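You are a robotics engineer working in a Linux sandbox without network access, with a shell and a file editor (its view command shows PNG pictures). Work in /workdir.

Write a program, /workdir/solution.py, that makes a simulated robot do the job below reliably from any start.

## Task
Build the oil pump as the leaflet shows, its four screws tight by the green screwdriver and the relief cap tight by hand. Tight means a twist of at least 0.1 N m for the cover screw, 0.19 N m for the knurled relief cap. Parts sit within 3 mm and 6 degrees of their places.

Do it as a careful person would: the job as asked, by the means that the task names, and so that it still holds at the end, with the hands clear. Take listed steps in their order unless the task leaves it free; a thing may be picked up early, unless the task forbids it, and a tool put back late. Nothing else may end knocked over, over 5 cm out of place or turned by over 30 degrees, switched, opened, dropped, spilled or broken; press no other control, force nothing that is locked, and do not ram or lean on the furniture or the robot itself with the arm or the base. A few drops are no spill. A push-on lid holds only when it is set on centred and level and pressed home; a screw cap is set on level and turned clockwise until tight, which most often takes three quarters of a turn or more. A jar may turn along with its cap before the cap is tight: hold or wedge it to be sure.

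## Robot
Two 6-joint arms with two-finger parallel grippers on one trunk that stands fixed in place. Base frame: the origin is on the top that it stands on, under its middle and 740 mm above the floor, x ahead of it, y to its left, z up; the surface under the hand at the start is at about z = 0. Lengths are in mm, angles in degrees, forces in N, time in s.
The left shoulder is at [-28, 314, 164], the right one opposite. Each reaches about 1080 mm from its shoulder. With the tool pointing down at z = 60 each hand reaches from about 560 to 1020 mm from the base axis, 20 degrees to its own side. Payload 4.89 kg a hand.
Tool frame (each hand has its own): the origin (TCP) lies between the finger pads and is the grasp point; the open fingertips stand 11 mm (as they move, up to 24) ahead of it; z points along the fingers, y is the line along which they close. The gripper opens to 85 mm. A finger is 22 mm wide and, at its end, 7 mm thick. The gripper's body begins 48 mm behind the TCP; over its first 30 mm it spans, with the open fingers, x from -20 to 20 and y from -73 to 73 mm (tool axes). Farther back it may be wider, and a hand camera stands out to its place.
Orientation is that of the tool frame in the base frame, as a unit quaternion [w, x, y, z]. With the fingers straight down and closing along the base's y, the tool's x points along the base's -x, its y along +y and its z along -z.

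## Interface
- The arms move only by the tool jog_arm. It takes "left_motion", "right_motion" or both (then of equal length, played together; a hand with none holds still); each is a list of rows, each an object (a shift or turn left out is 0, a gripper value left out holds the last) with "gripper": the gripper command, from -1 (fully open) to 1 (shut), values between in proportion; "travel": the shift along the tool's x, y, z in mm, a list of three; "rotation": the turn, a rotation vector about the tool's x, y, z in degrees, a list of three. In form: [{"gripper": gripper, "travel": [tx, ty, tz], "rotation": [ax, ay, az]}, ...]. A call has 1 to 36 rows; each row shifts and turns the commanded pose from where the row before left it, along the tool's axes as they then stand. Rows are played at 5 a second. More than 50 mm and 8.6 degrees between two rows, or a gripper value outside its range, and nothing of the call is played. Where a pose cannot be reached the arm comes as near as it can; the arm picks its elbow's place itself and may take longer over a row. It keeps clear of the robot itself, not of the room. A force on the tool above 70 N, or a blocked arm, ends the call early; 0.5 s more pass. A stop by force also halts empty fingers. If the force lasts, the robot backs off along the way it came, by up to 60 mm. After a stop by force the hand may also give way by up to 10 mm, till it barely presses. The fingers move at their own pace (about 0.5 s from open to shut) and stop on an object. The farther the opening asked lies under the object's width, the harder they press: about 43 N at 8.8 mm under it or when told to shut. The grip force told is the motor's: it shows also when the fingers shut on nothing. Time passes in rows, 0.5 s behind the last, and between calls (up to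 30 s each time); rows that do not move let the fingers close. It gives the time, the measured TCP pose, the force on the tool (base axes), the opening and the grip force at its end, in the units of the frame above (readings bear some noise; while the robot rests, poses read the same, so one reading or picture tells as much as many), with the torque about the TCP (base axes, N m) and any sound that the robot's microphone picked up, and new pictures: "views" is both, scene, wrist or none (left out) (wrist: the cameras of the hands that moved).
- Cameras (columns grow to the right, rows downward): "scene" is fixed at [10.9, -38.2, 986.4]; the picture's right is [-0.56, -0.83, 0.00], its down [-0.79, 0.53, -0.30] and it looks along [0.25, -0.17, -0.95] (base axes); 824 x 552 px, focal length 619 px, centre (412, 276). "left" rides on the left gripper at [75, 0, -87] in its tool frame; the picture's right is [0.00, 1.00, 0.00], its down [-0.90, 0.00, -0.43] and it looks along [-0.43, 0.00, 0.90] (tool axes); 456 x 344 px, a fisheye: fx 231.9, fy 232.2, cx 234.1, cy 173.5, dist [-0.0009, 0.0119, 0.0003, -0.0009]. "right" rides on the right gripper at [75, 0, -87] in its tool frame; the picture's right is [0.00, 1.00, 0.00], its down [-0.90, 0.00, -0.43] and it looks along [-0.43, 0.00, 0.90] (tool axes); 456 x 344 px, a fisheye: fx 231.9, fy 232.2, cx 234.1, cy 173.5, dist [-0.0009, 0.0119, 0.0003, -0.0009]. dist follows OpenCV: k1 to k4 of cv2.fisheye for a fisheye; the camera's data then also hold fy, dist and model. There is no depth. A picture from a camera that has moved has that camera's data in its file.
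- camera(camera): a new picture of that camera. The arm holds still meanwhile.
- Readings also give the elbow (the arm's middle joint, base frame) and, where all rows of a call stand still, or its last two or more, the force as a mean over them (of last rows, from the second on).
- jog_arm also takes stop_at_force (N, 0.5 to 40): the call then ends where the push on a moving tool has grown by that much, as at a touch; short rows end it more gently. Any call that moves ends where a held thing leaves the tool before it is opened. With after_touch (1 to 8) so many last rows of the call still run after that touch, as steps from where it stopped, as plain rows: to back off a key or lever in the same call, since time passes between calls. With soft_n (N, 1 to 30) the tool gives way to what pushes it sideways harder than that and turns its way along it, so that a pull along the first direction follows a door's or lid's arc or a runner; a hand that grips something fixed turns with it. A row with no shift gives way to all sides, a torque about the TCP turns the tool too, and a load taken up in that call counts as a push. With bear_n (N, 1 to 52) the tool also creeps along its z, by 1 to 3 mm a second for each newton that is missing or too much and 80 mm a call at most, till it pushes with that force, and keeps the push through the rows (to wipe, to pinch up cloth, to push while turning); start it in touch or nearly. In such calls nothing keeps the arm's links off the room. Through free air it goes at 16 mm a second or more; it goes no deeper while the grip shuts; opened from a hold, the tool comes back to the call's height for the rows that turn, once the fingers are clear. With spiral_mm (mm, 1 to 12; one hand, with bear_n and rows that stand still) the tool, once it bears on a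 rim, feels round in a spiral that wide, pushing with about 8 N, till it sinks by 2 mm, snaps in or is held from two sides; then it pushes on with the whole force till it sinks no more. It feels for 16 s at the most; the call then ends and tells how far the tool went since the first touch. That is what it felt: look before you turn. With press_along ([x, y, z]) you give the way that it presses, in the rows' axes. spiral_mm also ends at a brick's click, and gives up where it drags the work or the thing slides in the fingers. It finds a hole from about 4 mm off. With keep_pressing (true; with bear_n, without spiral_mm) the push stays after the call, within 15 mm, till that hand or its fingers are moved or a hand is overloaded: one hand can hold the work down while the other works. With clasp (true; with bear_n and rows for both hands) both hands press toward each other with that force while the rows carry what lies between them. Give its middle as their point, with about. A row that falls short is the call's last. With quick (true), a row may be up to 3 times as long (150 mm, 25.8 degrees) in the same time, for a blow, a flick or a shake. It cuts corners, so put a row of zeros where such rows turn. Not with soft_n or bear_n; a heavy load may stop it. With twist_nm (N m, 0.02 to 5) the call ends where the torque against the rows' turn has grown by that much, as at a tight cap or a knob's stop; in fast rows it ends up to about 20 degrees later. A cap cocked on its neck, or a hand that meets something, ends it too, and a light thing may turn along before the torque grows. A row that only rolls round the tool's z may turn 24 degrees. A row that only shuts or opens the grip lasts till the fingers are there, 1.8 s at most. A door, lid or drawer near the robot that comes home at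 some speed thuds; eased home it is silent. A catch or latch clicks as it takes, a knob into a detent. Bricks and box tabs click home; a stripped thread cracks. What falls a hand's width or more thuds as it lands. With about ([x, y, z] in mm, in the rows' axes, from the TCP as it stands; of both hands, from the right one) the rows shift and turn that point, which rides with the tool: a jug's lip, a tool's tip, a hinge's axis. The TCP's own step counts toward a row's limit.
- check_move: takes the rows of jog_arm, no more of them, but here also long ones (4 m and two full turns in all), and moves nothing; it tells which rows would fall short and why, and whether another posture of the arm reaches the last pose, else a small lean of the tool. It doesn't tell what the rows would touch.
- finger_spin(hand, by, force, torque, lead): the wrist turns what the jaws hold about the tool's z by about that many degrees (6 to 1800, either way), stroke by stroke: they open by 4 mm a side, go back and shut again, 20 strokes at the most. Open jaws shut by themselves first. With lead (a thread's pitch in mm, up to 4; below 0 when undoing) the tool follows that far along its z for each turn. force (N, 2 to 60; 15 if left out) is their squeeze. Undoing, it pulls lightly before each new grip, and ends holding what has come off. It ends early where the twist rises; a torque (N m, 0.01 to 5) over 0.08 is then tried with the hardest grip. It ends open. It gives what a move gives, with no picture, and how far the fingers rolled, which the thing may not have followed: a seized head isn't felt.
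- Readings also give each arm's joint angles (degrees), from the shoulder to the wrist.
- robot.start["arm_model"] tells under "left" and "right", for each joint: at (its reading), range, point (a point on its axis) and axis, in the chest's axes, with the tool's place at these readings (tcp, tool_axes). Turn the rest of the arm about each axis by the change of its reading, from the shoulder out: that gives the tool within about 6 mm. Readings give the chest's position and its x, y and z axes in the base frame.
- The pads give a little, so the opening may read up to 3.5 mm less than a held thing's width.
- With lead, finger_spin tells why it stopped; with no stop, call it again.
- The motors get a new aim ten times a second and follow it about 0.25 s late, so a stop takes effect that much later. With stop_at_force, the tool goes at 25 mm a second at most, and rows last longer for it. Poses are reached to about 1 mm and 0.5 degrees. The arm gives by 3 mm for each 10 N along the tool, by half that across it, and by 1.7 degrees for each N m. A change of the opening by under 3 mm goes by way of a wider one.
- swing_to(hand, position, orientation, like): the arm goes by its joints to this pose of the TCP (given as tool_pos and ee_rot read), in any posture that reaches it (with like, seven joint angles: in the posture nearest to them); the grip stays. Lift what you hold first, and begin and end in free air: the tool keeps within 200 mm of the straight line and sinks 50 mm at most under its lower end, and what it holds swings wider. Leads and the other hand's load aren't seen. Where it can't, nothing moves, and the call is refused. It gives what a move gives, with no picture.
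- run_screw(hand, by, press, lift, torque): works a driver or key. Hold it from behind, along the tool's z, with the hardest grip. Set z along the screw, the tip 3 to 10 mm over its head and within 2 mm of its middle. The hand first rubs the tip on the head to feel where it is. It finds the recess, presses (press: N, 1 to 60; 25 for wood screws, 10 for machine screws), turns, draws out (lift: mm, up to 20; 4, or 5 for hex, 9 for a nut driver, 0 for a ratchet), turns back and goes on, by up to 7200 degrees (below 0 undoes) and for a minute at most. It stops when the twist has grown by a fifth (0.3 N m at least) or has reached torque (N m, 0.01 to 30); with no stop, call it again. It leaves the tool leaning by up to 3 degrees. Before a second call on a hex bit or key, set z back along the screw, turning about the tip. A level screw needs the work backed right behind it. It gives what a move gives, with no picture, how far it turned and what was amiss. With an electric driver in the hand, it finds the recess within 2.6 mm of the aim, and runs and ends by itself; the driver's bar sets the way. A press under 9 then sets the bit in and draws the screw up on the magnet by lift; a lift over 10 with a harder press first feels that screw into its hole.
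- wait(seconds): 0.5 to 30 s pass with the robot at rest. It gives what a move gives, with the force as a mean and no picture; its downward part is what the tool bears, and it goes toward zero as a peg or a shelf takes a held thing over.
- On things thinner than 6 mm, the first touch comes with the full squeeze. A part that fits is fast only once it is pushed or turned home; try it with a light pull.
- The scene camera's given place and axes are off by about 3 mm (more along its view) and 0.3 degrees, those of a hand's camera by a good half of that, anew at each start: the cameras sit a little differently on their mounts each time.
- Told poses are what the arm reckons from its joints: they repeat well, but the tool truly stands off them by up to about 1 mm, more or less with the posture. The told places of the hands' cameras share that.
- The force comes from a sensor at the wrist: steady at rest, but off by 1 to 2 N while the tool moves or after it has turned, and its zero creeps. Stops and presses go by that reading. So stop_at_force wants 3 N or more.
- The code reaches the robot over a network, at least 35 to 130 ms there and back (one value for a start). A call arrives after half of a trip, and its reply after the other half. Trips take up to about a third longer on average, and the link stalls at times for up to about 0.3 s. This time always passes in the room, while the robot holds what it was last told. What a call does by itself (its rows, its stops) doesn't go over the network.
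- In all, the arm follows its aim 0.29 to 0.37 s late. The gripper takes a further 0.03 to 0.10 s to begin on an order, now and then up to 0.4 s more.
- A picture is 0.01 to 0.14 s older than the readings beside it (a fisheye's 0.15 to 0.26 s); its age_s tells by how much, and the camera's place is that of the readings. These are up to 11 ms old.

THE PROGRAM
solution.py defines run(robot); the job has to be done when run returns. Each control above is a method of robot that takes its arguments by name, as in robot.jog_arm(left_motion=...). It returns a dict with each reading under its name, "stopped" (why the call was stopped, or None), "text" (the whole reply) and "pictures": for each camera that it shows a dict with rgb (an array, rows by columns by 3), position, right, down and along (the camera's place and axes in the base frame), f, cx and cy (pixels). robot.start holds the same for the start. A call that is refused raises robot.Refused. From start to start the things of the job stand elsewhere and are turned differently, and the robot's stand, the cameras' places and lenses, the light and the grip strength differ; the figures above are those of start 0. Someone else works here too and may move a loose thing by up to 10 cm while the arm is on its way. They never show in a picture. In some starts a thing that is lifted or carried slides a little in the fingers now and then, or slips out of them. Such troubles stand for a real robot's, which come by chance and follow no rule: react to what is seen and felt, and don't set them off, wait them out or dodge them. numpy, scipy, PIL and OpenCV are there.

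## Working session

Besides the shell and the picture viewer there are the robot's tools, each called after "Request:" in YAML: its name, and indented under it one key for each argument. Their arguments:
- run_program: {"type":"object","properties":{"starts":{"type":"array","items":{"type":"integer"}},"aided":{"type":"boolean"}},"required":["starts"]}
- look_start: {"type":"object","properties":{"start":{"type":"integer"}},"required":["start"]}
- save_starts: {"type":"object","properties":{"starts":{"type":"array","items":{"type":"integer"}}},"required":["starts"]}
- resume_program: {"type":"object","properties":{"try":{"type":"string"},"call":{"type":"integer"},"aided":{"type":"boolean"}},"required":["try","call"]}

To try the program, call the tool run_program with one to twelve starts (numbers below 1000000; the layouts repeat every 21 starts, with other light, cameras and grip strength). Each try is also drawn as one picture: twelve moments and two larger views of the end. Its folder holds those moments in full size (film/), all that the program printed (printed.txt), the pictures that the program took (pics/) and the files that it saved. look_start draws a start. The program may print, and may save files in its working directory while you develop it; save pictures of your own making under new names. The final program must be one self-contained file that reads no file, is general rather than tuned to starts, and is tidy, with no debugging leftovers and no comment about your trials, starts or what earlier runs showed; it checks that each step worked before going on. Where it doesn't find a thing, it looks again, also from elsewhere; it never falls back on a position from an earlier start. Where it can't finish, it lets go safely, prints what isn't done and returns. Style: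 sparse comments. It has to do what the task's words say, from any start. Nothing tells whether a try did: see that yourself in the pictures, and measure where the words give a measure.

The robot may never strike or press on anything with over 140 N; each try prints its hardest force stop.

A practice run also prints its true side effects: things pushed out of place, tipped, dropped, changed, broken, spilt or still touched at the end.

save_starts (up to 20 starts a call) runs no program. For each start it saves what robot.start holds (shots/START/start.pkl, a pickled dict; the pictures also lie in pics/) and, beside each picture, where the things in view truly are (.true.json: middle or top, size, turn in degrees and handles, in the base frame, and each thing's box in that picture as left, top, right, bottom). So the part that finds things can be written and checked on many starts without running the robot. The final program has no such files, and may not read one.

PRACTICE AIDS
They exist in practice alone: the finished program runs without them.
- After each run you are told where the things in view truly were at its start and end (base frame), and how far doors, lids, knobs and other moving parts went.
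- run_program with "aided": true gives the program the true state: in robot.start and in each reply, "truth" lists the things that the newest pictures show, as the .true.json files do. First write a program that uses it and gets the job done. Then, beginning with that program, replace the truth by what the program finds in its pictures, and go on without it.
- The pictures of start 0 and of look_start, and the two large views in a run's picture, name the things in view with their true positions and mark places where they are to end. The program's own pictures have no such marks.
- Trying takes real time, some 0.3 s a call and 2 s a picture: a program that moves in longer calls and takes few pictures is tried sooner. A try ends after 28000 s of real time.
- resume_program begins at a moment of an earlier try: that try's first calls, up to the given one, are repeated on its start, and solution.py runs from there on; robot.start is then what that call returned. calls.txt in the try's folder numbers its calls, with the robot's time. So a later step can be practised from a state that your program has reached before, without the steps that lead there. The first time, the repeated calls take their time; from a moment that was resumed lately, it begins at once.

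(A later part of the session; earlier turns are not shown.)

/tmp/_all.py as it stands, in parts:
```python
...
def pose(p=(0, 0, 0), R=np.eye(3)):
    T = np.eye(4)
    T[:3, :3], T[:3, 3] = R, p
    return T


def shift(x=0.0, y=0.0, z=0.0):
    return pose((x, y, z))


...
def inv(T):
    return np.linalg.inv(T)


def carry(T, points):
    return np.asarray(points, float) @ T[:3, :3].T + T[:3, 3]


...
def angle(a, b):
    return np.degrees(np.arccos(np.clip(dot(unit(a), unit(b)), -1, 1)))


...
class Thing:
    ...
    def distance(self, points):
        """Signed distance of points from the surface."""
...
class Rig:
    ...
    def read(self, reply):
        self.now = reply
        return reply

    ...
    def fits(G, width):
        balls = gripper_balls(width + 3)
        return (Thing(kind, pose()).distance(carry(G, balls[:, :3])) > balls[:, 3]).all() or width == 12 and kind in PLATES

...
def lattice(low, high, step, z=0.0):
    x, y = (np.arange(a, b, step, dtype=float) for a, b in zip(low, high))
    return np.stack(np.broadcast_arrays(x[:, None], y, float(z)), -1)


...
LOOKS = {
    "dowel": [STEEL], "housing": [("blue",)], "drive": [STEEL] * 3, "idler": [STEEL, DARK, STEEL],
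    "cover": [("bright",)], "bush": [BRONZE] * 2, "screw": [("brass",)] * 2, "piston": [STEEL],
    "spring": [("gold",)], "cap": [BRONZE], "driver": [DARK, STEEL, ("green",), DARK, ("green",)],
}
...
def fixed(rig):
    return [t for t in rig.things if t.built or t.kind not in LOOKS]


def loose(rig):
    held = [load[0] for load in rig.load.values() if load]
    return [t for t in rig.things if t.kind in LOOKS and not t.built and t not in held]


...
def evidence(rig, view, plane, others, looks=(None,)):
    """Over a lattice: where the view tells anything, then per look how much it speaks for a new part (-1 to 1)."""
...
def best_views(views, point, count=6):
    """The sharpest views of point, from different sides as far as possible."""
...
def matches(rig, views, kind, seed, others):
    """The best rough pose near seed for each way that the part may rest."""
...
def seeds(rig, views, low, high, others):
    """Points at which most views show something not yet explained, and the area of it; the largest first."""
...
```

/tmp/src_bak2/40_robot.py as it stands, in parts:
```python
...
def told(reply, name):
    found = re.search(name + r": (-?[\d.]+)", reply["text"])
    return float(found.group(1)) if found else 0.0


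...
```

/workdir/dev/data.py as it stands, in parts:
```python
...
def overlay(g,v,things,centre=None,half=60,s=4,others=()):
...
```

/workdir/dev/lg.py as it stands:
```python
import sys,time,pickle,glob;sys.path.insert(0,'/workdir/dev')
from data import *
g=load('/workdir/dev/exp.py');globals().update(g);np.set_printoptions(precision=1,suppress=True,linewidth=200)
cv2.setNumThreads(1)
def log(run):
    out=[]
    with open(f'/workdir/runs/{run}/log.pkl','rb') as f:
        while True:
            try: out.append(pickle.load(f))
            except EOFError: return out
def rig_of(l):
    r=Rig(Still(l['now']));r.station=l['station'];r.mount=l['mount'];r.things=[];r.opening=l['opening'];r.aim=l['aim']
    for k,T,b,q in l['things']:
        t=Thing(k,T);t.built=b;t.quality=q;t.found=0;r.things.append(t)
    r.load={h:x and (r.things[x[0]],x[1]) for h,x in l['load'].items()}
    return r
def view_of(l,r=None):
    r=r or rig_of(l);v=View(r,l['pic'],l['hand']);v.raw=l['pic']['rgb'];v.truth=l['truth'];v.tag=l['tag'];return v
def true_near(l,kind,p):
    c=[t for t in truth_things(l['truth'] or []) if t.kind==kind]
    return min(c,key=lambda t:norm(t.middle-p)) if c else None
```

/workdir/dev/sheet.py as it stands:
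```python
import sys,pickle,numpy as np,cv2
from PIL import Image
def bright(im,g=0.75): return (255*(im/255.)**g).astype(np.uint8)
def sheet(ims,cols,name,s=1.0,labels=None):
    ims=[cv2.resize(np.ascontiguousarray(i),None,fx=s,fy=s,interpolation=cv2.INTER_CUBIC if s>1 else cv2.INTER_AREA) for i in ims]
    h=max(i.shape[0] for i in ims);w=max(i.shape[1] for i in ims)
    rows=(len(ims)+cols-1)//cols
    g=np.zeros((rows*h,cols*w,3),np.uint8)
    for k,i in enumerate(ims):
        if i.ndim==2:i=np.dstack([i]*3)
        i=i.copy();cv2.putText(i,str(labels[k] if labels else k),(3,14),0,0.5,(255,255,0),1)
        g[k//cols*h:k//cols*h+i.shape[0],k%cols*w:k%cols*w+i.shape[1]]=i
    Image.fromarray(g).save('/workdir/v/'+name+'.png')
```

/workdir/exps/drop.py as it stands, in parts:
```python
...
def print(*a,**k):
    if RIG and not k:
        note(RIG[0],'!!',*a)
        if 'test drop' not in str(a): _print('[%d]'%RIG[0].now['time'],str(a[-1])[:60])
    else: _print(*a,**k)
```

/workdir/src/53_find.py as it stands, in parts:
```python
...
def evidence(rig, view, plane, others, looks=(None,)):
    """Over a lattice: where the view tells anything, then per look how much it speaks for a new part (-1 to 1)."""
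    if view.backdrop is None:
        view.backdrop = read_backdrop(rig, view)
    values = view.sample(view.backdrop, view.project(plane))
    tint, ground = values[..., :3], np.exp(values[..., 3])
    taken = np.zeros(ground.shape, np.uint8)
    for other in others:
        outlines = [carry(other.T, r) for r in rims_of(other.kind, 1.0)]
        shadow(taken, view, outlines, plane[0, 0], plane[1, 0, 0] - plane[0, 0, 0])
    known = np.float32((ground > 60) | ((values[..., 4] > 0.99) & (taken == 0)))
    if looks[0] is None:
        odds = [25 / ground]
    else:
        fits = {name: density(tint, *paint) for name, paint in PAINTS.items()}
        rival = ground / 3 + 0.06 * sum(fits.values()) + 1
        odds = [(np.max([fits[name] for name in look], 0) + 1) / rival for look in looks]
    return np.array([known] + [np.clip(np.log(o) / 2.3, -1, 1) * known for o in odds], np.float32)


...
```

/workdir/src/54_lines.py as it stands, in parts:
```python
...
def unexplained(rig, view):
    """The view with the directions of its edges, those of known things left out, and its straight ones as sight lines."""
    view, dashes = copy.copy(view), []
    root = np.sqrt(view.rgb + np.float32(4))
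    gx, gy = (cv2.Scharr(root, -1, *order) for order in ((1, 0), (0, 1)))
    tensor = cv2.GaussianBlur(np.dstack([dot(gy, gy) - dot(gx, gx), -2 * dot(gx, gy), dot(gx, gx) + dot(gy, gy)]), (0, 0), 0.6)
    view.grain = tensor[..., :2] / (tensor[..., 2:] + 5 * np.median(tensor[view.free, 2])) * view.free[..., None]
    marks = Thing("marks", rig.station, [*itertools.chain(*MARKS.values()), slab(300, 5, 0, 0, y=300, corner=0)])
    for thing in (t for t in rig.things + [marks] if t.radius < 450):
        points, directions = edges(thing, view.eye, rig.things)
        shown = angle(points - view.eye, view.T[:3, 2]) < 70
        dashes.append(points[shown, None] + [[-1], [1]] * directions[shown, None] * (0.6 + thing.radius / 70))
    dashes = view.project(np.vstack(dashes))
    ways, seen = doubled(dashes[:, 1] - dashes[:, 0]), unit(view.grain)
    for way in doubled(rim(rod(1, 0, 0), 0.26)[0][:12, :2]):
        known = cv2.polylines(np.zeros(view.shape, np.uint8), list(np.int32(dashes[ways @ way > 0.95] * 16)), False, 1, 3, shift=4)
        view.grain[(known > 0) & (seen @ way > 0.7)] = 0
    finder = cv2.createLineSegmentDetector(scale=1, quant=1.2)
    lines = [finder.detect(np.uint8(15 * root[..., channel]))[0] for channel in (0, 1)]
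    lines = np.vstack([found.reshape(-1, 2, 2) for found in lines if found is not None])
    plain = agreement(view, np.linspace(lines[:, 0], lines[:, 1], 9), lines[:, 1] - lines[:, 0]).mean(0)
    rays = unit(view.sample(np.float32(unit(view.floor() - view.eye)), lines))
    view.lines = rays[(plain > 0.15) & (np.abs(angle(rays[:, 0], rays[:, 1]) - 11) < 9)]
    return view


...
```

```bash
cd /workdir; grep -n "survey\|idler\|piston\|!!" runs/033_start50/trace.txt | cut -c1-220 | head -60; cat /tmp/sheet.py
```

```text
1:[228 p39 c129] survey [ 299.8 -587.9    0. ] extra {'piston': 2} missing {'idler': 1} real 534
26:[354 p44 c191] !! setback: a straight move ended early: test drop
54:[582 p59 c288] searched [-0.  16.  45.9] 130 [('cover', [113.0, 43.0, 6.0], 0, 0.75), ('idler', [54.0, -73.0, 25.0], 0, 0.46), ('spring', [-64.0, -21.0, 13.0], 0, 0.52)]
55:[776 p89 c384] survey [ 299.8 -587.9    0. ] extra {'piston': 2} missing {'drive': 1, 'idler': 1} real 1478
56:[776 p89 c384] !! setback: the drive is not in its seat
57:[826 p93 c396] searched [20.8 11.9 57. ] 130 [('drive', [104.0, 45.0, 16.0], 107, 0.92), ('idler', [54.0, -73.0, 25.0], 0, 0.39), ('spring', [-64.0, -20.0, 13.0], 0, 0.46), ('cover', [113.0, 43.0, 6.0], 0, 0.69)]
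61:[901 p102 c434] searched [104.3  45.4  16. ] 130 [('cover', [113.0, 44.0, 6.0], 0, 0.72), ('cap', [157.0, -49.0, 19.0], 0, 0.66), ('idler', [54.0, -73.0, 25.0], 0, 0.45)]
62:[1070 p130 c520] survey [ 299.8 -587.9    0. ] extra {} missing {'drive': 1} real 2113
63:[1070 p130 c520] !! setback: the fingers did not shut on the drive
64:[1126 p136 c539] searched [130.   40.6  19.4] 130 [('cover', [113.0, 44.0, 6.0], 0, 0.76), ('idler', [54.0, -73.0, 25.0], 0, 0.41), ('cap', [156.0, -48.0, 19.0], 0, 0.71), ('idler', [-16.0, 118.0, 41.0], 131, 0.29)]
65:[1292 p164 c624] survey [ 299.8 -587.9    0. ] extra {} missing {'drive': 1} real 2723
66:[1292 p164 c624] !! setback: no drive is to be seen
67:[1345 p169 c641] searched [107.7  20.5  40.5] 130 [('cover', [113.0, 43.0, 6.0], 0, 0.75), ('cap', [156.0, -48.0, 19.0], 0, 0.75), ('idler', [54.0, -73.0, 25.0], 0, 0.47)]
68:[1509 p197 c726] survey [ 299.8 -587.9    0. ] extra {} missing {'drive': 1} real 3161
69:[1509 p197 c726] !! setback: no drive is to be seen
70:[1563 p202 c743] searched [118.   18.5  25. ] 130 [('cover', [113.0, 44.0, 6.0], 0, 0.76), ('cap', [156.0, -48.0, 19.0], 0, 0.64), ('idler', [54.0, -73.0, 25.0], 0, 0.46)]
71:[1726 p230 c828] survey [ 299.8 -587.9    0. ] extra {} missing {'drive': 1} real 3785
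72:[1726 p230 c828] !! setback: no drive is to be seen
73:[1778 p234 c842] searched [78.7 38.9 33.9] 130 [('drive', [122.0, 49.0, 25.0], 69, 0.91), ('cover', [113.0, 43.0, 6.0], 0, 0.7), ('cap', [156.0, -48.0, 19.0], 0, 0.63), ('idler', [54.0, -73.0, 25.0], 0, 0.42), ('drive
77:[1842 p238 c861] !! setback: the drive is not where it was
81:[1870 p242 c877] !! setback: the drive is not where it was
83:[1876 p242 c879] TAKE idler [ 54.1 -73.2  25.5] tilt 0 right cost 0.6 w12/28 pitch 0 to [  0.  -16.   17.5] 0
86:[1893 p244 c892]   hover idler gap 12.1 true-belief [-0.1  0.1 -0.2] tilt 0
89:[1899 p244 c895] !! setback: a straight move ended early: out of reach
90:[1904 p244 c898] DROP idler [  1.3 -18.3  44.3] gap 0.0
91:[1904 p244 c898] !! setback: a straight move ended early: test drop
93:[2088 p276 c998] survey [ 299.8 -587.9    0. ] extra {} missing {'drive': 1, 'idler': 1} real 4484
95:[2333 p311 c1108] survey [ 299.8 -587.9    0. ] extra {} missing {'drive': 1, 'idler': 1} real 5198
96:[2333 p311 c1108] !! setback: no idler is to be seen
98:[2582 p346 c1219] survey [ 299.8 -587.9    0. ] extra {} missing {'drive': 1, 'idler': 1} real 5715
99:[2582 p346 c1219] !! setback: no idler is to be seen
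101:[2794 p378 c1316] survey [ 299.8 -587.9    0. ] extra {} missing {'drive': 1, 'idler': 1} real 6121
102:[2794 p378 c1316] !! setback: no idler is to be seen
104:[3036 p413 c1426] survey [ 299.8 -587.9    0. ] extra {} missing {'drive': 1, 'idler': 1} real 6639
105:[3036 p413 c1426] !! setback: no idler is to be seen
107:[3291 p449 c1539] survey [ 299.8 -587.9    0. ] extra {} missing {'drive': 1, 'idler': 1} real 7093
108:[3291 p449 c1539] !! setback: no idler is to be seen
109:[3291 p449 c1539] FAILED fit the idler at (0, -16)
114:[3343 p450 c1552] !! setback: stopped on the way: test drop
119:[3430 p458 c1589] !! setback: the fingers did not shut on the cap
131:[3534 p466 c1639] !! setback: the cover cannot be reached
136:[3834 p505 c1768] survey [ 299.8 -587.9    0. ] extra {} missing {'drive': 1, 'idler': 1} real 7980
137:[3834 p505 c1768] !! setback: the drive is not where it was
142:[3898 p508 c1786] !! setback: the cover cannot be reached
147:[3971 p511 c1806] !! setback: the cover cannot be reached
172:[4189 p526 c1910] TAKE piston [-130.2 -235.7   11. ] tilt 0 right cost 0.9 w14/30 pitch 0 to [ -0. -92.  43.] 0
175:[4213 p527 c1922] DROP piston [-130.  -235.6   77.4] gap 0.0
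176:[4213 p527 c1922] !! setback: stopped on the way: test drop
177:[4240 p532 c1940] searched [-130.  -235.6   88.4] 130 [('piston', [-137.0, -226.0, 11.0], 0, 0.73), ('screw', [-89.0, -184.0, 20.0], 0, 0.75)]
178:[4240 p532 c1940] TAKE piston [-136.6 -226.4   11. ] tilt 0 right cost 0.9 w14/30 pitch 0 to [ -0. -92.  43.] 0
181:[4263 p534 c1953]   hover piston gap 13.9 true-belief [ 0.3 -0.3 -0.5] tilt 0
186:[4277 p534 c1962] DONE piston
191:[4294 p535 c1974] !! setback: a straight move ended early: test drop
197:[4378 p542 c2007] !! setback: the spring cannot be reached
202:[4424 p545 c2027] !! setback: the spring cannot be reached
207:[4473 p548 c2047] !! setback: the spring cannot be reached
211:[4519 p551 c2066] !! setback: the spring cannot be reached
216:[4561 p554 c2086] !! setback: the spring cannot be reached
220:[4611 p557 c2105] !! setback: the spring cannot be reached
import sys,glob,cv2,numpy as np
run=sys.argv[1];ims=[]
for n in sys.argv[2:]:
    f=glob.glob(f'/workdir/runs/{run}/pics/{int(n):03d}_*.png')[0]
    im=cv2.resize(cv2.imread(f),None,fx=1.5,fy=1.5,interpolation=cv2.INTER_CUBIC);cv2.putText(im,f.split('/')[-1],(5,20),0,.6,(0,255,255),2);ims.append(im)
while len(ims)%2: ims.append(ims[0]*0)
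cv2.imwrite('/tmp/o.png',np.vstack([np.hstack(ims[i:i+2]) for i in range(0,len(ims),2)]))
```

```bash
cd /workdir; export OMP_NUM_THREADS=1; cat > /tmp/u1.py <<'E'
import sys;sys.path.insert(0,'/workdir/dev')
from lg import *
L=log('033_start50');sel=[i for i,l in enumerate(L) if 'survey' in l['tag']][:31]
r=rig_of(L[sel[-1]]);nxt=rig_of(L[sel[-1]+1]);r.station=nxt.station;r.mount=nxt.mount;r.things=[t for t in fixed(nxt) if not t.built]
vs=[view_of(L[i]) for i in sel]
for v in vs: v.T=v.told@r.mount[v.hand]
c=carry(r.station,[54,-73,25])
r.things+=[t for t in loose(nxt) if t.distance(c)>15]
rel=lambda p:carry(inv(r.station),p)
for seed,area in seeds(r,vs,c[:2]-50,c[:2]+50,loose(r)):
    near=best_views(vs,seed);others=loose(r)
    print('seed',rel(seed),area,len(near),[ (v.eye-seed).round() for v in near])
    patch = lattice(seed[:2] - 6, seed[:2] + 6.1, 1.5, seed[2])
    for kind,looks in LOOKS.items():
        if kind=='driver':continue
        hints = [np.maximum(evidence(r, v, patch, others, looks)[1:].max(0), 0).mean() for v in near]
        print('  ',kind,'hint %.2f'%np.mean(hints),area>0.2 * Thing(kind, pose()).volume ** (2 / 3))
        if np.mean(hints)>.08 and kind in('idler','piston','drive'):
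            for p in matches(r,near,kind,seed,others): print('      ',rel(p.middle),int(angle(p.axis,Z)),'score %.0f q %.2f d %.1f'%(p.score,p.quality,p.distance(seed)))
near=best_views(vs,c)
t=Thing('idler',r.station@shift(54,-73,0))
cv2.imwrite('/tmp/o.png',np.vstack([np.hstack([overlay(g,v,[],c,50,4) for v in near[i:i+3]]) for i in (0,3)])[...,::-1])
E
python3 /tmp/u1.py
```

```text
seed [ 54. -75.   9.] 968 6 [array([ 38.,  -4., 211.]), array([-20., -30., 212.]), array([-94., 127., 231.]), array([ 89., 150., 232.]), array([-238.,   -2.,  232.]), array([  14., -268.,  211.])]
   dowel hint 0.37 True
   housing hint 0.00 True
   drive hint 0.37 True
       [ 54.  -75.   33.5] 0 score 767 q 0.14 d -2.0
       [ 45.9 -69.6  29.2] 40 score 450 q 0.08 d -0.9
       [ 40.6 -69.6  25.3] 69 score 473 q 0.09 d -3.2
       [ 45.9 -85.7  18.6] 89 score 624 q 0.13 d -7.8
       [ 45.9 -85.7  16. ] 108 score 668 q 0.13 d -5.0
   idler hint 0.82 True
       [ 54.  -75.   25.5] 0 score 575 q 0.11 d -2.0
       [ 54.  -75.   23.1] 40 score 328 q 0.06 d -3.8
       [ 49.4 -70.4  22.4] 70 score -16 q -0.00 d -3.9
       [ 47.1 -70.4  18.6] 89 score 232 q 0.05 d -6.2
       [ 47.1 -77.3  18. ] 120 score 195 q 0.04 d -4.2
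   cover hint 0.24 True
   bush hint 0.00 True
   screw hint 0.00 True
   piston hint 0.37 True
       [ 59.5 -75.9  11. ] 0 score 503 q 0.42 d -1.4
       [ 54.9 -73.1   6.8] 89 score 689 q 0.46 d -4.5
   spring hint 0.00 True
   cap hint 0.00 True
seed [ 14. -67.  43.] 288 5 [array([ 20., -38., 178.]), array([-54., 119., 197.]), array([129., 142., 198.]), array([-198.,  -10.,  198.]), array([-308., -147.,  197.])]
   dowel hint 0.01 True
   housing hint 0.00 False
   drive hint 0.01 True
   idler hint 0.05 True
   cover hint 0.00 False
   bush hint 0.00 True
   screw hint 0.00 True
   piston hint 0.01 True
   spring hint 0.00 True
   cap hint 0.00 True
```

View /tmp/o.png

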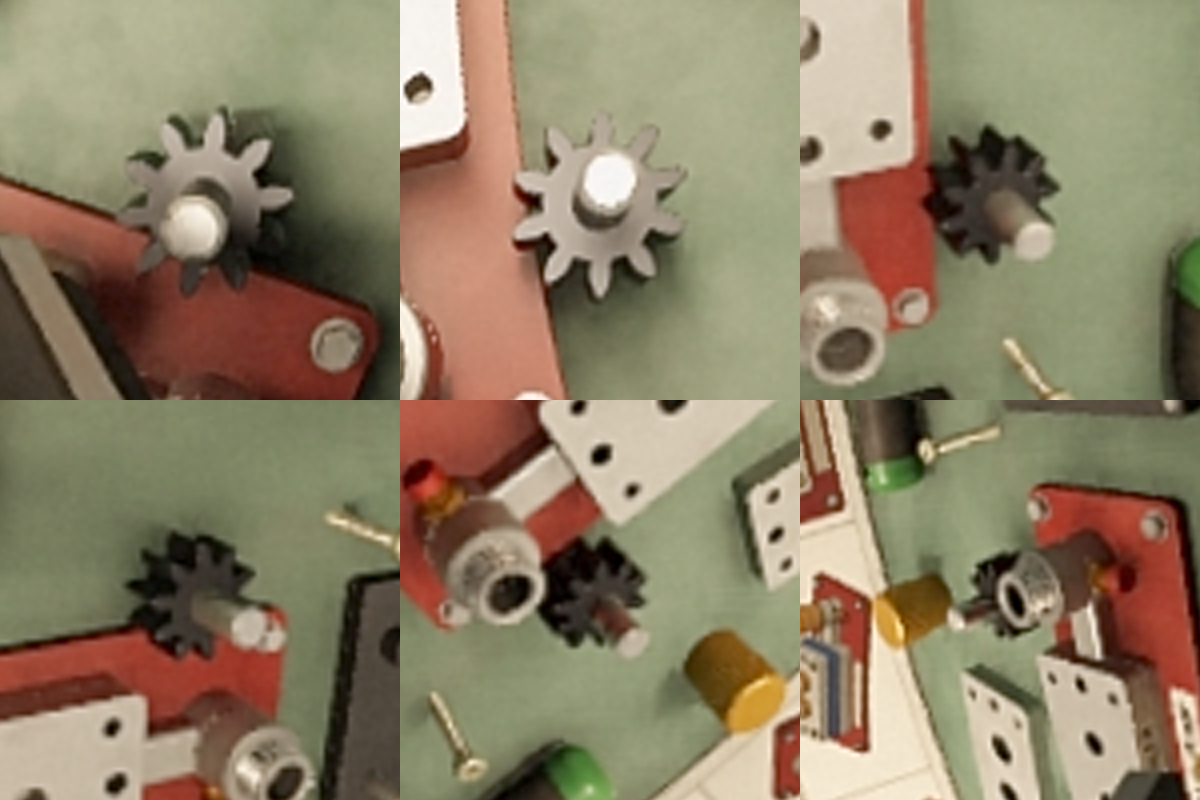

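```bash
cd /workdir; export OMP_NUM_THREADS=1; python3 - <<'E'
import re
p='src/53_find.py';s=open(p).read()
s=s.replace("""        rival = ground / 3 + 0.06 * sum(fits.values()) + 1
""","""        rival = ground / 3 + 0.06 * sum(fits.values()) + 1
        # Seen from straight above, a black face gleams like bare steel.
        fits["sheen"] = np.maximum(fits["sheen"], fits["mirror"] * (angle(view.eye - plane, Z) < 15))
""")
open(p,'w').write(s)
p='src/54_lines.py';s=open(p).read()
s=s.replace("""        known = cv2.polylines(np.zeros(view.shape, np.uint8), list(np.int32(dashes[ways @ way > 0.95] * 16)), False, 1, 3, shift=4)
""","""        alike = list(np.int32(dashes[ways @ way > 0.95] * 16))
        known = cv2.polylines(np.zeros(view.shape, np.uint8), alike, False, 1, 3, shift=4)
""")
open(p,'w').write(s)
E
cat dev/off.py | head -20; python3 /tmp/u1.py | head -22; python3 /tmp/t3.py 033_start50 033_start0 033_start14 033_start9
```

```text
import glob,json,pickle,sys
def load(*files,pattern='/workdir/src/[1-9]*.py'):
    g={}
    src=''.join(open(f).read() for f in sorted(glob.glob(pattern)))+''.join(open(f).read() for f in files)
    src=src.replace('spare[part] = np.min(worst, 0)','spare[part] = np.min(worst, 0);self.worst=np.array(worst)')
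    open('/tmp/_all.py','w').write(src)
    exec(compile(src,'/tmp/_all.py','exec'),g); return g
class Fake:
    def __init__(s,n):
        s.start=pickle.load(open(f'/workdir/shots/{n}/start.pkl','rb'))
        seen=[]
        for f in glob.glob(f'/workdir/shots/{n}/**/*.true.json',recursive=True):
            t=json.load(open(f))
            for x in (t if isinstance(t,list) else t.get('things',t)):
                if not any(y['name']==x['name'] and y['centre']==x['centre'] for y in seen): seen.append(x)
        s.start['truth']=seen
seed [ 54. -75.   9.] 968 6 [array([ 38.,  -4., 211.]), array([-20., -30., 212.]), array([-94., 127., 231.]), array([ 89., 150., 232.]), array([-238.,   -2.,  232.]), array([  14., -268.,  211.])]
   dowel hint 0.37 True
   housing hint 0.00 True
   drive hint 0.37 True
       [ 54.  -75.   33.5] 0 score 767 q 0.14 d -2.0
       [ 45.9 -69.6  29.2] 40 score 450 q 0.08 d -0.9
       [ 40.6 -69.6  25.3] 69 score 473 q 0.09 d -3.2
       [ 45.9 -85.7  18.6] 89 score 624 q 0.13 d -7.8
       [ 45.9 -85.7  16. ] 108 score 668 q 0.13 d -5.0
   idler hint 0.82 True
       [ 54.  -75.   25.5] 0 score 1691 q 0.33 d -2.0
       [ 56.3 -77.3  23.1] 41 score 1207 q 0.22 d -1.7
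       [ 49.4 -70.4  22.4] 70 score 894 q 0.17 d -3.9
       [ 47.1 -70.4  18.6] 89 score 1093 q 0.24 d -6.2
       [ 49.4 -70.4  18. ] 120 score 1161 q 0.23 d -3.5
   cover hint 0.24 True
   bush hint 0.00 True
   screw hint 0.00 True
   piston hint 0.37 True
       [ 59.5 -75.9  11. ] 0 score 503 q 0.42 d -1.4
       [ 54.9 -73.1   6.8] 89 score 689 q 0.46 d -4.5
   spring hint 0.00 True
033_start50 8 31
  extra {} missing {} 29s
033_start0 8 27
  extra {} missing {} 34s
033_start14 8 31
  extra {} missing {} 36s
033_start9 8 28
  extra {} missing {} 33s
```

```bash
cd /workdir; cat src/[1-7]*.py > solution.py; rm -rf /tmp/src_034; cp -r src /tmp/src_034; python3 -c "import ast;ast.parse(open('solution.py').read())"
```

```text
(no output)
```

Request:
run_program:
  starts: [53,54,55,56,57,58,59,60,61,62,63,64]

```text
start 53: the program ran to its end; ended at 3460 s after 1742 calls; force stops 0; side effects: none; picture: runs/034_start53/film.png
truly, at the start (base frame, mm): dowel pin middle [260.0, -360.0, 25.0], turned -90.0 degrees; dowel pin middle [260.0, -398.0, 25.0], turned -90.0 degrees; gear housing middle [438.0, 58.0, 9.0], turned -146.0 degrees; long-shafted drive gear middle [454.0, -195.0, 34.0], turned -97.0 degrees; black idler gear middle [453.0, -276.0, 26.0], turned -174.0 degrees; pump cover middle [403.0, -85.0, 6.0], turned 98.0 degrees; bronze bush middle [328.0, -91.0, 10.0], turned -180.0 degrees; bronze bush middle [194.0, -269.0, 10.0], turned -109.0 degrees; relief piston middle [195.0, -376.0, 11.0], turned 25.0 degrees; relief spring middle [163.0, -179.0, 13.0], turned -167.0 degrees; cover screw middle [320.0, -360.0, 24.0], turned -90.0 degrees; cover screw middle [320.0, -398.0, 24.0], turned -90.0 degrees; cover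 screw middle [199.0, -429.0, 20.0], turned -113.0 degrees; cover screw middle [461.0, -495.0, 20.0], turned -98.0 degrees; knurled relief cap middle [363.0, -210.0, 19.0], turned -79.0 degrees; oil pump leaflet middle [615.0, -154.0, 133.0], turned -89.0 degrees
truly, at the end (base frame, mm): gear housing middle [300.0, -188.0, 37.0], turned -91.0 degrees; long-shafted drive gear middle [300.0, -172.0, 51.0], turned -85.0 degrees; black idler gear middle [300.0, -204.0, 43.0], turned 176.0 degrees; pump cover middle [300.0, -188.0, 52.0], turned 89.0 degrees; bronze bush middle [300.0, -172.0, 57.0], turned 163.0 degrees; bronze bush middle [300.0, -204.0, 57.0], turned -93.0 degrees; relief piston middle [195.0, -376.0, 11.0], turned 25.0 degrees; relief spring middle [163.0, -179.0, 13.0], turned -167.0 degrees; cover screw middle [320.0, -144.0, 47.0], turned -114.0 degrees; cover screw middle [280.0, -230.0, 47.0], turned -90.0 degrees; cover screw middle [280.0, -144.0, 47.0], turned -138.0 degrees; cover screw middle [320.0, -230.0, 47.0], turned -45.0 degrees; knurled relief cap middle [363.0, -210.0, 19.0], turned -79.0 degrees; green cross screwdriver middle [395.0, -433.0, 15.0], turned -90.0 degrees
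setback: the screw is not in its seat
setback: the fingers did not shut on the screw
setback: the screw cannot be reached
setback: the screw cannot be reached
setback: no screw is to be seen
setback: no screw is to be seen
setback: the screw cannot be reached
setback: the screw cannot be reached
setback: no screw is to be seen
setback: no screw is to be seen
not done: fit the screw at (20, -43); tighten the screw at (20, 43); tighten the screw at (-20, -43); tighten the screw at (-20, 43); tighten the screw at (20, -43); put the screwdriver back; fit the piston at (0, -92); fit the spring at (0, -92); fit the cap at (0, -92); tighten the cap

start 54: the program crashed; ended at 1882 s after 732 calls; force stops 0; side effects: none; picture: runs/034_start54/film.png
truly, at the start (base frame, mm): dowel pin middle [260.0, -560.0, 25.0], turned -90.0 degrees; dowel pin middle [260.0, -598.0, 25.0], turned -90.0 degrees; gear housing middle [410.0, -135.0, 9.0], turned 157.0 degrees; long-shafted drive gear middle [239.0, -118.0, 34.0], turned 131.0 degrees; black idler gear middle [199.0, -474.0, 17.0], turned -76.0 degrees; pump cover middle [395.0, -403.0, 6.0], turned -90.0 degrees; bronze bush middle [313.0, -73.0, 10.0], turned 61.0 degrees; bronze bush middle [127.0, -288.0, 10.0], turned 150.0 degrees; relief piston middle [99.0, -733.0, 11.0], turned -99.0 degrees; relief spring middle [178.0, -628.0, 13.0], turned 45.0 degrees; cover screw middle [192.0, -501.0, 20.0], turned -120.0 degrees; cover screw middle [450.0, -469.0, 20.0], turned -155.0 degrees; cover screw middle [452.0, -503.0, 20.0], turned 34.0 degrees; cover screw middle [418.0, -659.0, 20.0], turned -19.0 degrees; knurled relief cap middle [488.0, -358.0, 19.0], turned -122.0 degrees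; new filter element middle [337.0, 3.0, 47.0], turned -90.0 degrees
truly, at the end (base frame, mm): dowel pin middle [300.0, -342.0, 37.0], turned -76.0 degrees; dowel pin middle [300.0, -432.0, 37.0], turned -104.0 degrees; gear housing middle [300.0, -387.0, 37.0], turned 90.0 degrees; long-shafted drive gear middle [300.0, -371.0, 51.0], turned 70.0 degrees; black idler gear middle [300.0, -404.0, 43.0], turned -51.0 degrees; pump cover middle [301.0, -387.0, 52.0], turned -90.0 degrees; bronze bush middle [300.0, -372.0, 57.0], turned 46.0 degrees; bronze bush middle [301.0, -404.0, 57.0], turned -173.0 degrees; relief piston middle [99.0, -733.0, 11.0], turned -99.0 degrees; relief spring middle [178.0, -628.0, 13.0], turned 45.0 degrees; cover screw middle [320.0, -430.0, 42.0], turned 148.0 degrees; cover screw middle [320.0, -344.0, 42.0], turned 75.0 degrees; cover screw middle [280.0, -344.0, 42.0], turned -89.0 degrees; cover screw middle [280.0, -430.0, 42.0], turned -118.0 degrees; knurled relief cap middle [488.0, -358.0, 19.0], turned -122.0 degrees; green cross screwdriver middle [464.0, -635.0, 15.0], turned -89.0 degrees
Traceback (most recent call last):
  File "solution.py", line 2500, in run
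    while todo and persist(rig, todo[0][1]):
                   ~~~~~~~^^^^^^^^^^^^^^^^^
  File "solution.py", line 2479, in persist
    if action(rig, attempt):
       ~~~~~~^^^^^^^^^^^^^^
  File "solution.py", line 2467, in <lambda>
    + [("put the screwdriver back", lambda rig, _: return_driver(rig))] + fitting(VALVE)
                                                   ~~~~~~~~~~~~~^^^^^
  File "solution.py", line 2389, in return_driver
    set_down(rig, "right", rig.driver_home)
    ~~~~~~~~^^^^^^^^^^^^^^^^^^^^^^^^^^^^^^^
  File "solution.py", line 1841, in set_down
    recover(rig, part, part.middle, (max(45, 0.6 * part.radius), 130))
    ~~~~~~~^^^^^^^^^^^^^^^^^^^^^^^^^^^^^^^^^^^^^^^^^^^^^^^^^^^^^^^^^^^
  File "solution.py", line 1695, in recover
    search(rig, point, reach)
    ~~~~~~^^^^^^^^^^^^^^^^^^^
  File "solution.py", line 1679, in search
    offsets = [(0, 0, 0)] + [(x, y, 0) for x, y in ((1, 1), (1, -1), (-1, -1), (-1, 1))] * (reach > 70)
                            ~~~~~~~~~~~~~~~~~~~~~~~~~~~~~~~~~~~~~~~~~~~~~~~~~~~~~~~~~~~~~^~~~~~~~~~~~~~
TypeError: can't multiply sequence by non-int of type 'numpy.bool'

start 55: the program crashed; ended at 1784 s after 701 calls; force stops 0; side effects: none; picture: runs/034_start55/film.png
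truly, at the start (base frame, mm): dowel pin middle [260.0, -360.0, 25.0], turned -90.0 degrees; dowel pin middle [260.0, -398.0, 25.0], turned -90.0 degrees; gear housing middle [441.0, 117.0, 9.0], turned -89.0 degrees; long-shafted drive gear middle [372.0, 69.0, 34.0], turned 66.0 degrees; black idler gear middle [172.0, -96.0, 26.0], turned -108.0 degrees; pump cover middle [436.0, -67.0, 6.0], turned 4.0 degrees; bronze bush middle [368.0, -269.0, 10.0], turned -10.0 degrees; bronze bush middle [424.0, 11.0, 10.0], turned 16.0 degrees; relief piston middle [230.0, -290.0, 11.0], turned -124.0 degrees; relief spring middle [315.0, -332.0, 13.0], turned 172.0 degrees; cover screw middle [374.0, -326.0, 20.0], turned -151.0 degrees; cover screw middle [392.0, -424.0, 20.0], turned -98.0 degrees; cover screw middle [345.0, -543.0, 20.0], turned -33.0 degrees; cover screw middle [383.0, -498.0, 20.0], turned 144.0 degrees; knurled relief cap middle [453.0, -248.0, 19.0], turned -5.0 degrees; green cross screwdriver middle [451.0, -428.0, 15.0], turned -92.0 degrees
truly, at the end (base frame, mm): dowel pin middle [300.0, -232.0, 37.0], turned -78.0 degrees; gear housing middle [300.0, -187.0, 37.0], turned -91.0 degrees; long-shafted drive gear middle [300.0, -171.0, 51.0], turned 33.0 degrees; black idler gear middle [300.0, -203.0, 43.0], turned -123.0 degrees; pump cover middle [300.0, -187.0, 52.0], turned -91.0 degrees; bronze bush middle [300.0, -171.0, 57.0], turned 50.0 degrees; bronze bush middle [300.0, -203.0, 57.0], turned 16.0 degrees; relief piston middle [230.0, -290.0, 11.0], turned -124.0 degrees; relief spring middle [315.0, -332.0, 13.0], turned 172.0 degrees; cover screw middle [320.0, -144.0, 42.0], turned 111.0 degrees; cover screw middle [280.0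, -230.0, 42.0], turned -175.0 degrees; cover screw middle [320.0, -230.0, 42.0], turned -86.0 degrees; cover screw middle [280.0, -144.0, 42.0], turned 143.0 degrees; knurled relief cap middle [453.0, -248.0, 19.0], turned -5.0 degrees; green cross screwdriver middle [453.0, -427.0, 15.0], turned -93.0 degrees; oil pump leaflet middle [608.0, -272.0, 133.0], turned -91.0 degrees
Traceback (most recent call last):
  File "solution.py", line 2500, in run
    while todo and persist(rig, todo[0][1]):
                   ~~~~~~~^^^^^^^^^^^^^^^^^
  File "solution.py", line 2479, in persist
    if action(rig, attempt):
       ~~~~~~^^^^^^^^^^^^^^
  File "solution.py", line 2467, in <lambda>
    + [("put the screwdriver back", lambda rig, _: return_driver(rig))] + fitting(VALVE)
                                                   ~~~~~~~~~~~~~^^^^^
  File "solution.py", line 2389, in return_driver
    set_down(rig, "right", rig.driver_home)
    ~~~~~~~~^^^^^^^^^^^^^^^^^^^^^^^^^^^^^^^
  File "solution.py", line 1841, in set_down
    recover(rig, part, part.middle, (max(45, 0.6 * part.radius), 130))
    ~~~~~~~^^^^^^^^^^^^^^^^^^^^^^^^^^^^^^^^^^^^^^^^^^^^^^^^^^^^^^^^^^^
  File "solution.py", line 1695, in recover
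    search(rig, point, reach)
    ~~~~~~^^^^^^^^^^^^^^^^^^^
  File "solution.py", line 1679, in search
    offsets = [(0, 0, 0)] + [(x, y, 0) for x, y in ((1, 1), (1, -1), (-1, -1), (-1, 1))] * (reach > 70)
                            ~~~~~~~~~~~~~~~~~~~~~~~~~~~~~~~~~~~~~~~~~~~~~~~~~~~~~~~~~~~~~^~~~~~~~~~~~~~
TypeError: can't multiply sequence by non-int of type 'numpy.bool'

start 56: the program crashed; ended at 1899 s after 867 calls; force stops 0; side effects: none; picture: runs/034_start56/film.png
truly, at the start (base frame, mm): dowel pin middle [210.0, -760.0, 25.0], turned -90.0 degrees; dowel pin middle [210.0, -798.0, 25.0], turned -90.0 degrees; gear housing middle [144.0, -632.0, 9.0], turned -99.0 degrees; long-shafted drive gear middle [237.0, -274.0, 16.0], turned -162.0 degrees; black idler gear middle [366.0, -524.0, 26.0], turned 2.0 degrees; pump cover middle [432.0, -540.0, 6.0], turned -88.0 degrees; bronze bush middle [342.0, -312.0, 10.0], turned 40.0 degrees; bronze bush middle [362.0, -593.0, 10.0], turned 80.0 degrees; relief piston middle [389.0, -637.0, 11.0], turned -121.0 degrees; relief spring middle [350.0, -637.0, 13.0], turned -31.0 degrees; cover screw middle [386.0, -678.0, 20.0], turned -154.0 degrees; cover screw middle [305.0, -821.0, 20.0], turned 131.0 degrees; cover screw middle [445.0, -774.0, 20.0], turned -140.0 degrees; cover screw middle [141.0, -860.0, 20.0], turned -43.0 degrees; knurled relief cap middle [317.0, -686.0, 19.0], turned -89.0 degrees; cartridge filter leaflet middle [574.0, -62.0, 133.0], turned -90.0 degrees
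truly, at the end (base frame, mm): gear housing middle [251.0, -587.0, 37.0], turned -90.0 degrees; long-shafted drive gear middle [250.0, -572.0, 51.0], turned -169.0 degrees; black idler gear middle [250.0, -604.0, 43.0], turned 45.0 degrees; pump cover middle [251.0, -587.0, 52.0], turned -90.0 degrees; bronze bush middle [250.0, -604.0, 57.0], turned -33.0 degrees; bronze bush middle [251.0, -572.0, 57.0], turned 67.0 degrees; relief piston middle [389.0, -637.0, 11.0], turned -121.0 degrees; relief spring middle [350.0, -637.0, 13.0], turned -31.0 degrees; cover screw middle [270.0, -544.0, 42.0], turned 69.0 degrees; cover screw middle [270.0, -630.0, 47.0], turned 117.0 degrees; cover screw middle [230.0, -544.0, 47.0], turned -36.0 degrees; cover screw middle [230.0, -630.0, 42.0], turned -156.0 degrees; knurled relief cap middle [317.0, -686.0, 19.0], turned -89.0 degrees; green cross screwdriver middle [375.0, -351.0, 15.0], turned -59.0 degrees; new filter element middle [287.0, -197.0, 47.0], turned -86.0 degrees; oil pump leaflet middle [574.0, -612.0, 133.0], turned -90.0 degrees
setback: the idler does not go in
setback: the fingers did not shut on the idler
setback: the fingers did not shut on the idler
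setback: the fingers did not shut on the idler
setback: the idler does not go in
setback: stopped while lifting: stopped in row 6 (right hand): the held thing left the tool; the commanded pose is now the measured one
setback: stopped on the way: stopped in row 1 (right hand): the held thing left the tool; the commanded pose is now the measured one
Traceback (most recent call last):
  File "solution.py", line 2500, in run
    while todo and persist(rig, todo[0][1]):
                   ~~~~~~~^^^^^^^^^^^^^^^^^
  File "solution.py", line 2479, in persist
    if action(rig, attempt):
       ~~~~~~^^^^^^^^^^^^^^
  File "solution.py", line 2465, in <lambda>
    screws = [(f"tighten the screw at {xy}", lambda rig, n, xy=xy: tighten_screw(rig, *xy, n)) for xy in SCREW_SEATS]
                                                                   ~~~~~~~~~~~~~^^^^^^^^^^^^^
  File "solution.py", line 2416, in tighten_screw
    wield_driver(rig)
    ~~~~~~~~~~~~^^^^^
  File "solution.py", line 2367, in wield_driver
    fetch_driver(rig)
    ~~~~~~~~~~~~^^^^^
  File "solution.py", line 2270, in fetch_driver
    set_down(rig, move.hand, move.goal)
    ~~~~~~~~^^^^^^^^^^^^^^^^^^^^^^^^^^^
  File "solution.py", line 1841, in set_down
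    recover(rig, part, part.middle, (max(45, 0.6 * part.radius), 130))
    ~~~~~~~^^^^^^^^^^^^^^^^^^^^^^^^^^^^^^^^^^^^^^^^^^^^^^^^^^^^^^^^^^^
  File "solution.py", line 1695, in recover
    search(rig, point, reach)
    ~~~~~~^^^^^^^^^^^^^^^^^^^
  File "solution.py", line 1679, in search
    offsets = [(0, 0, 0)] + [(x, y, 0) for x, y in ((1, 1), (1, -1), (-1, -1), (-1, 1))] * (reach > 70)
                            ~~~~~~~~~~~~~~~~~~~~~~~~~~~~~~~~~~~~~~~~~~~~~~~~~~~~~~~~~~~~~^~~~~~~~~~~~~~
TypeError: can't multiply sequence by non-int of type 'numpy.bool'

start 57: the program crashed; ended at 1857 s after 727 calls; force stops 0; side effects: none; picture: runs/034_start57/film.png
truly, at the start (base frame, mm): dowel pin middle [260.0, -360.0, 25.0], turned -90.0 degrees; dowel pin middle [260.0, -398.0, 25.0], turned -90.0 degrees; gear housing middle [456.0, 15.0, 9.0], turned -108.0 degrees; long-shafted drive gear middle [368.0, -268.0, 34.0], turned 84.0 degrees; black idler gear middle [173.0, 8.0, 26.0], turned 109.0 degrees; pump cover middle [380.0, -133.0, 6.0], turned -103.0 degrees; bronze bush middle [490.0, -216.0, 10.0], turned 87.0 degrees; bronze bush middle [485.0, -110.0, 10.0], turned 168.0 degrees; relief piston middle [191.0, -116.0, 11.0], turned 137.0 degrees; relief spring middle [444.0, -263.0, 13.0], turned 20.0 degrees; cover screw middle [320.0, -360.0, 24.0], turned -90.0 degrees; cover screw middle [374.0, -419.0, 20.0], turned -64.0 degrees; cover screw middle [375.0, -506.0, 20.0], turned 87.0 degrees; cover screw middle [405.0, -537.0, 20.0], turned 70.0 degrees; knurled relief cap middle [470.0, -164.0, 19.0], turned 59.0 degrees; oil pump leaflet middle [626.0, -215.0, 133.0], turned -90.0 degrees
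truly, at the end (base frame, mm): dowel pin middle [300.0, -143.0, 37.0], turned -78.0 degrees; dowel pin middle [300.0, -233.0, 37.0], turned -78.0 degrees; gear housing middle [300.0, -188.0, 37.0], turned -90.0 degrees; long-shafted drive gear middle [300.0, -171.0, 51.0], turned 59.0 degrees; black idler gear middle [300.0, -203.0, 43.0], turned 71.0 degrees; pump cover middle [300.0, -187.0, 52.0], turned -90.0 degrees; bronze bush middle [300.0, -171.0, 57.0], turned 104.0 degrees; bronze bush middle [300.0, -203.0, 57.0], turned 167.0 degrees; relief piston middle [191.0, -116.0, 11.0], turned 137.0 degrees; relief spring middle [444.0, -263.0, 13.0], turned 20.0 degrees; cover screw middle [280.0, -230.0, 42.0], turned 177.0 degrees; cover screw middle [320.0, -144.0, 42.0], turned -149.0 degrees; cover screw middle [280.0, -144.0, 42.0], turned 118.0 degrees; cover screw middle [320.0, -230.0, 42.0], turned -24.0 degrees; knurled relief cap middle [470.0, -164.0, 19.0], turned 59.0 degrees; green cross screwdriver middle [452.0, -405.0, 15.0], turned -87.0 degrees
Traceback (most recent call last):
  File "solution.py", line 2500, in run
    while todo and persist(rig, todo[0][1]):
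                   ~~~~~~~^^^^^^^^^^^^^^^^^
  File "solution.py", line 2479, in persist
    if action(rig, attempt):
       ~~~~~~^^^^^^^^^^^^^^
  File "solution.py", line 2467, in <lambda>
    + [("put the screwdriver back", lambda rig, _: return_driver(rig))] + fitting(VALVE)
                                                   ~~~~~~~~~~~~~^^^^^
  File "solution.py", line 2389, in return_driver
    set_down(rig, "right", rig.driver_home)
    ~~~~~~~~^^^^^^^^^^^^^^^^^^^^^^^^^^^^^^^
  File "solution.py", line 1841, in set_down
    recover(rig, part, part.middle, (max(45, 0.6 * part.radius), 130))
    ~~~~~~~^^^^^^^^^^^^^^^^^^^^^^^^^^^^^^^^^^^^^^^^^^^^^^^^^^^^^^^^^^^
  File "solution.py", line 1695, in recover
    search(rig, point, reach)
    ~~~~~~^^^^^^^^^^^^^^^^^^^
  File "solution.py", line 1679, in search
    offsets = [(0, 0, 0)] + [(x, y, 0) for x, y in ((1, 1), (1, -1), (-1, -1), (-1, 1))] * (reach > 70)
                            ~~~~~~~~~~~~~~~~~~~~~~~~~~~~~~~~~~~~~~~~~~~~~~~~~~~~~~~~~~~~~^~~~~~~~~~~~~~
TypeError: can't multiply sequence by non-int of type 'numpy.bool'

start 58: the program crashed; ended at 2082 s after 789 calls; force stops 0; side effects: none; picture: runs/034_start58/film.png
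truly, at the start (base frame, mm): dowel pin middle [210.0, -660.0, 25.0], turned -90.0 degrees; dowel pin middle [210.0, -698.0, 25.0], turned -90.0 degrees; gear housing middle [388.0, -373.0, 9.0], turned -60.0 degrees; long-shafted drive gear middle [231.0, -408.0, 25.0], turned -174.0 degrees; black idler gear middle [397.0, -207.0, 26.0], turned -149.0 degrees; pump cover middle [423.0, -522.0, 6.0], turned -84.0 degrees; bronze bush middle [331.0, -200.0, 10.0], turned 174.0 degrees; bronze bush middle [179.0, -550.0, 10.0], turned -36.0 degrees; relief piston middle [358.0, -530.0, 11.0], turned -169.0 degrees; relief spring middle [90.0, -770.0, 13.0], turned -164.0 degrees; cover screw middle [270.0, -660.0, 24.0], turned -90.0 degrees; cover screw middle [326.0, -505.0, 20.0], turned 95.0 degrees; cover screw middle [135.0, -681.0, 20.0], turned -16.0 degrees; cover screw middle [270.0, -774.0, 24.0], turned -90.0 degrees; knurled relief cap middle [331.0, -582.0, 19.0], turned 23.0 degrees; cartridge filter leaflet middle [574.0, 38.0, 133.0], turned -90.0 degrees
truly, at the end (base frame, mm): dowel pin middle [250.0, -532.0, 37.0], turned -90.0 degrees; dowel pin middle [250.0, -442.0, 37.0], turned -148.0 degrees; gear housing middle [250.0, -488.0, 37.0], turned -90.0 degrees; long-shafted drive gear middle [250.0, -471.0, 51.0], turned -166.0 degrees; black idler gear middle [250.0, -503.0, 43.0], turned 74.0 degrees; pump cover middle [250.0, -487.0, 52.0], turned -90.0 degrees; bronze bush middle [250.0, -472.0, 57.0], turned -130.0 degrees; bronze bush middle [250.0, -503.0, 57.0], turned -35.0 degrees; relief piston middle [358.0, -530.0, 11.0], turned -169.0 degrees; relief spring middle [90.0, -770.0, 13.0], turned -164.0 degrees; cover screw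 middle [230.0, -444.0, 42.0], turned -79.0 degrees; cover screw middle [270.0, -444.0, 42.0], turned 11.0 degrees; cover screw middle [230.0, -530.0, 42.0], turned -158.0 degrees; cover screw middle [270.0, -530.0, 42.0], turned 149.0 degrees; knurled relief cap middle [331.0, -582.0, 19.0], turned 23.0 degrees; green cross screwdriver middle [401.0, -712.0, 15.0], turned -96.0 degrees
setback: stopped while lifting: stopped in row 3 (right hand): the held thing left the tool; the commanded pose is now the measured one
Traceback (most recent call last):
  File "solution.py", line 2500, in run
    while todo and persist(rig, todo[0][1]):
                   ~~~~~~~^^^^^^^^^^^^^^^^^
  File "solution.py", line 2479, in persist
    if action(rig, attempt):
       ~~~~~~^^^^^^^^^^^^^^
  File "solution.py", line 2467, in <lambda>
    + [("put the screwdriver back", lambda rig, _: return_driver(rig))] + fitting(VALVE)
                                                   ~~~~~~~~~~~~~^^^^^
  File "solution.py", line 2389, in return_driver
    set_down(rig, "right", rig.driver_home)
    ~~~~~~~~^^^^^^^^^^^^^^^^^^^^^^^^^^^^^^^
  File "solution.py", line 1841, in set_down
    recover(rig, part, part.middle, (max(45, 0.6 * part.radius), 130))
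    ~~~~~~~^^^^^^^^^^^^^^^^^^^^^^^^^^^^^^^^^^^^^^^^^^^^^^^^^^^^^^^^^^^
  File "solution.py", line 1695, in recover
    search(rig, point, reach)
    ~~~~~~^^^^^^^^^^^^^^^^^^^
  File "solution.py", line 1679, in search
    offsets = [(0, 0, 0)] + [(x, y, 0) for x, y in ((1, 1), (1, -1), (-1, -1), (-1, 1))] * (reach > 70)
                            ~~~~~~~~~~~~~~~~~~~~~~~~~~~~~~~~~~~~~~~~~~~~~~~~~~~~~~~~~~~~~^~~~~~~~~~~~~~
TypeError: can't multiply sequence by non-int of type 'numpy.bool'

start 59: the program crashed; ended at 2000 s after 806 calls; force stops 0; side effects: none; picture: runs/034_start59/film.png
truly, at the start (base frame, mm): dowel pin middle [260.0, -660.0, 25.0], turned -90.0 degrees; dowel pin middle [260.0, -698.0, 25.0], turned -90.0 degrees; gear housing middle [437.0, -215.0, 9.0], turned 18.0 degrees; long-shafted drive gear middle [453.0, -543.0, 34.0], turned -134.0 degrees; black idler gear middle [313.0, -394.0, 22.0], turned -92.0 degrees; pump cover middle [423.0, -395.0, 6.0], turned 133.0 degrees; bronze bush middle [195.0, -234.0, 10.0], turned 70.0 degrees; bronze bush middle [166.0, -390.0, 10.0], turned -5.0 degrees; relief piston middle [427.0, -596.0, 11.0], turned -59.0 degrees; relief spring middle [356.0, -493.0, 13.0], turned -9.0 degrees; cover screw middle [157.0, -815.0, 20.0], turned -147.0 degrees; knurled relief cap middle [369.0, -576.0, 19.0], turned -18.0 degrees; cartridge filter leaflet middle [624.0, 38.0, 133.0], turned -90.0 degrees; filter bowl middle [315.0, 38.0, 78.0], turned -90.0 degrees; new filter element middle [337.0, -97.0, 47.0], turned -90.0 degrees; green cross screwdriver middle [455.0, -730.0, 15.0], turned -74.0 degrees
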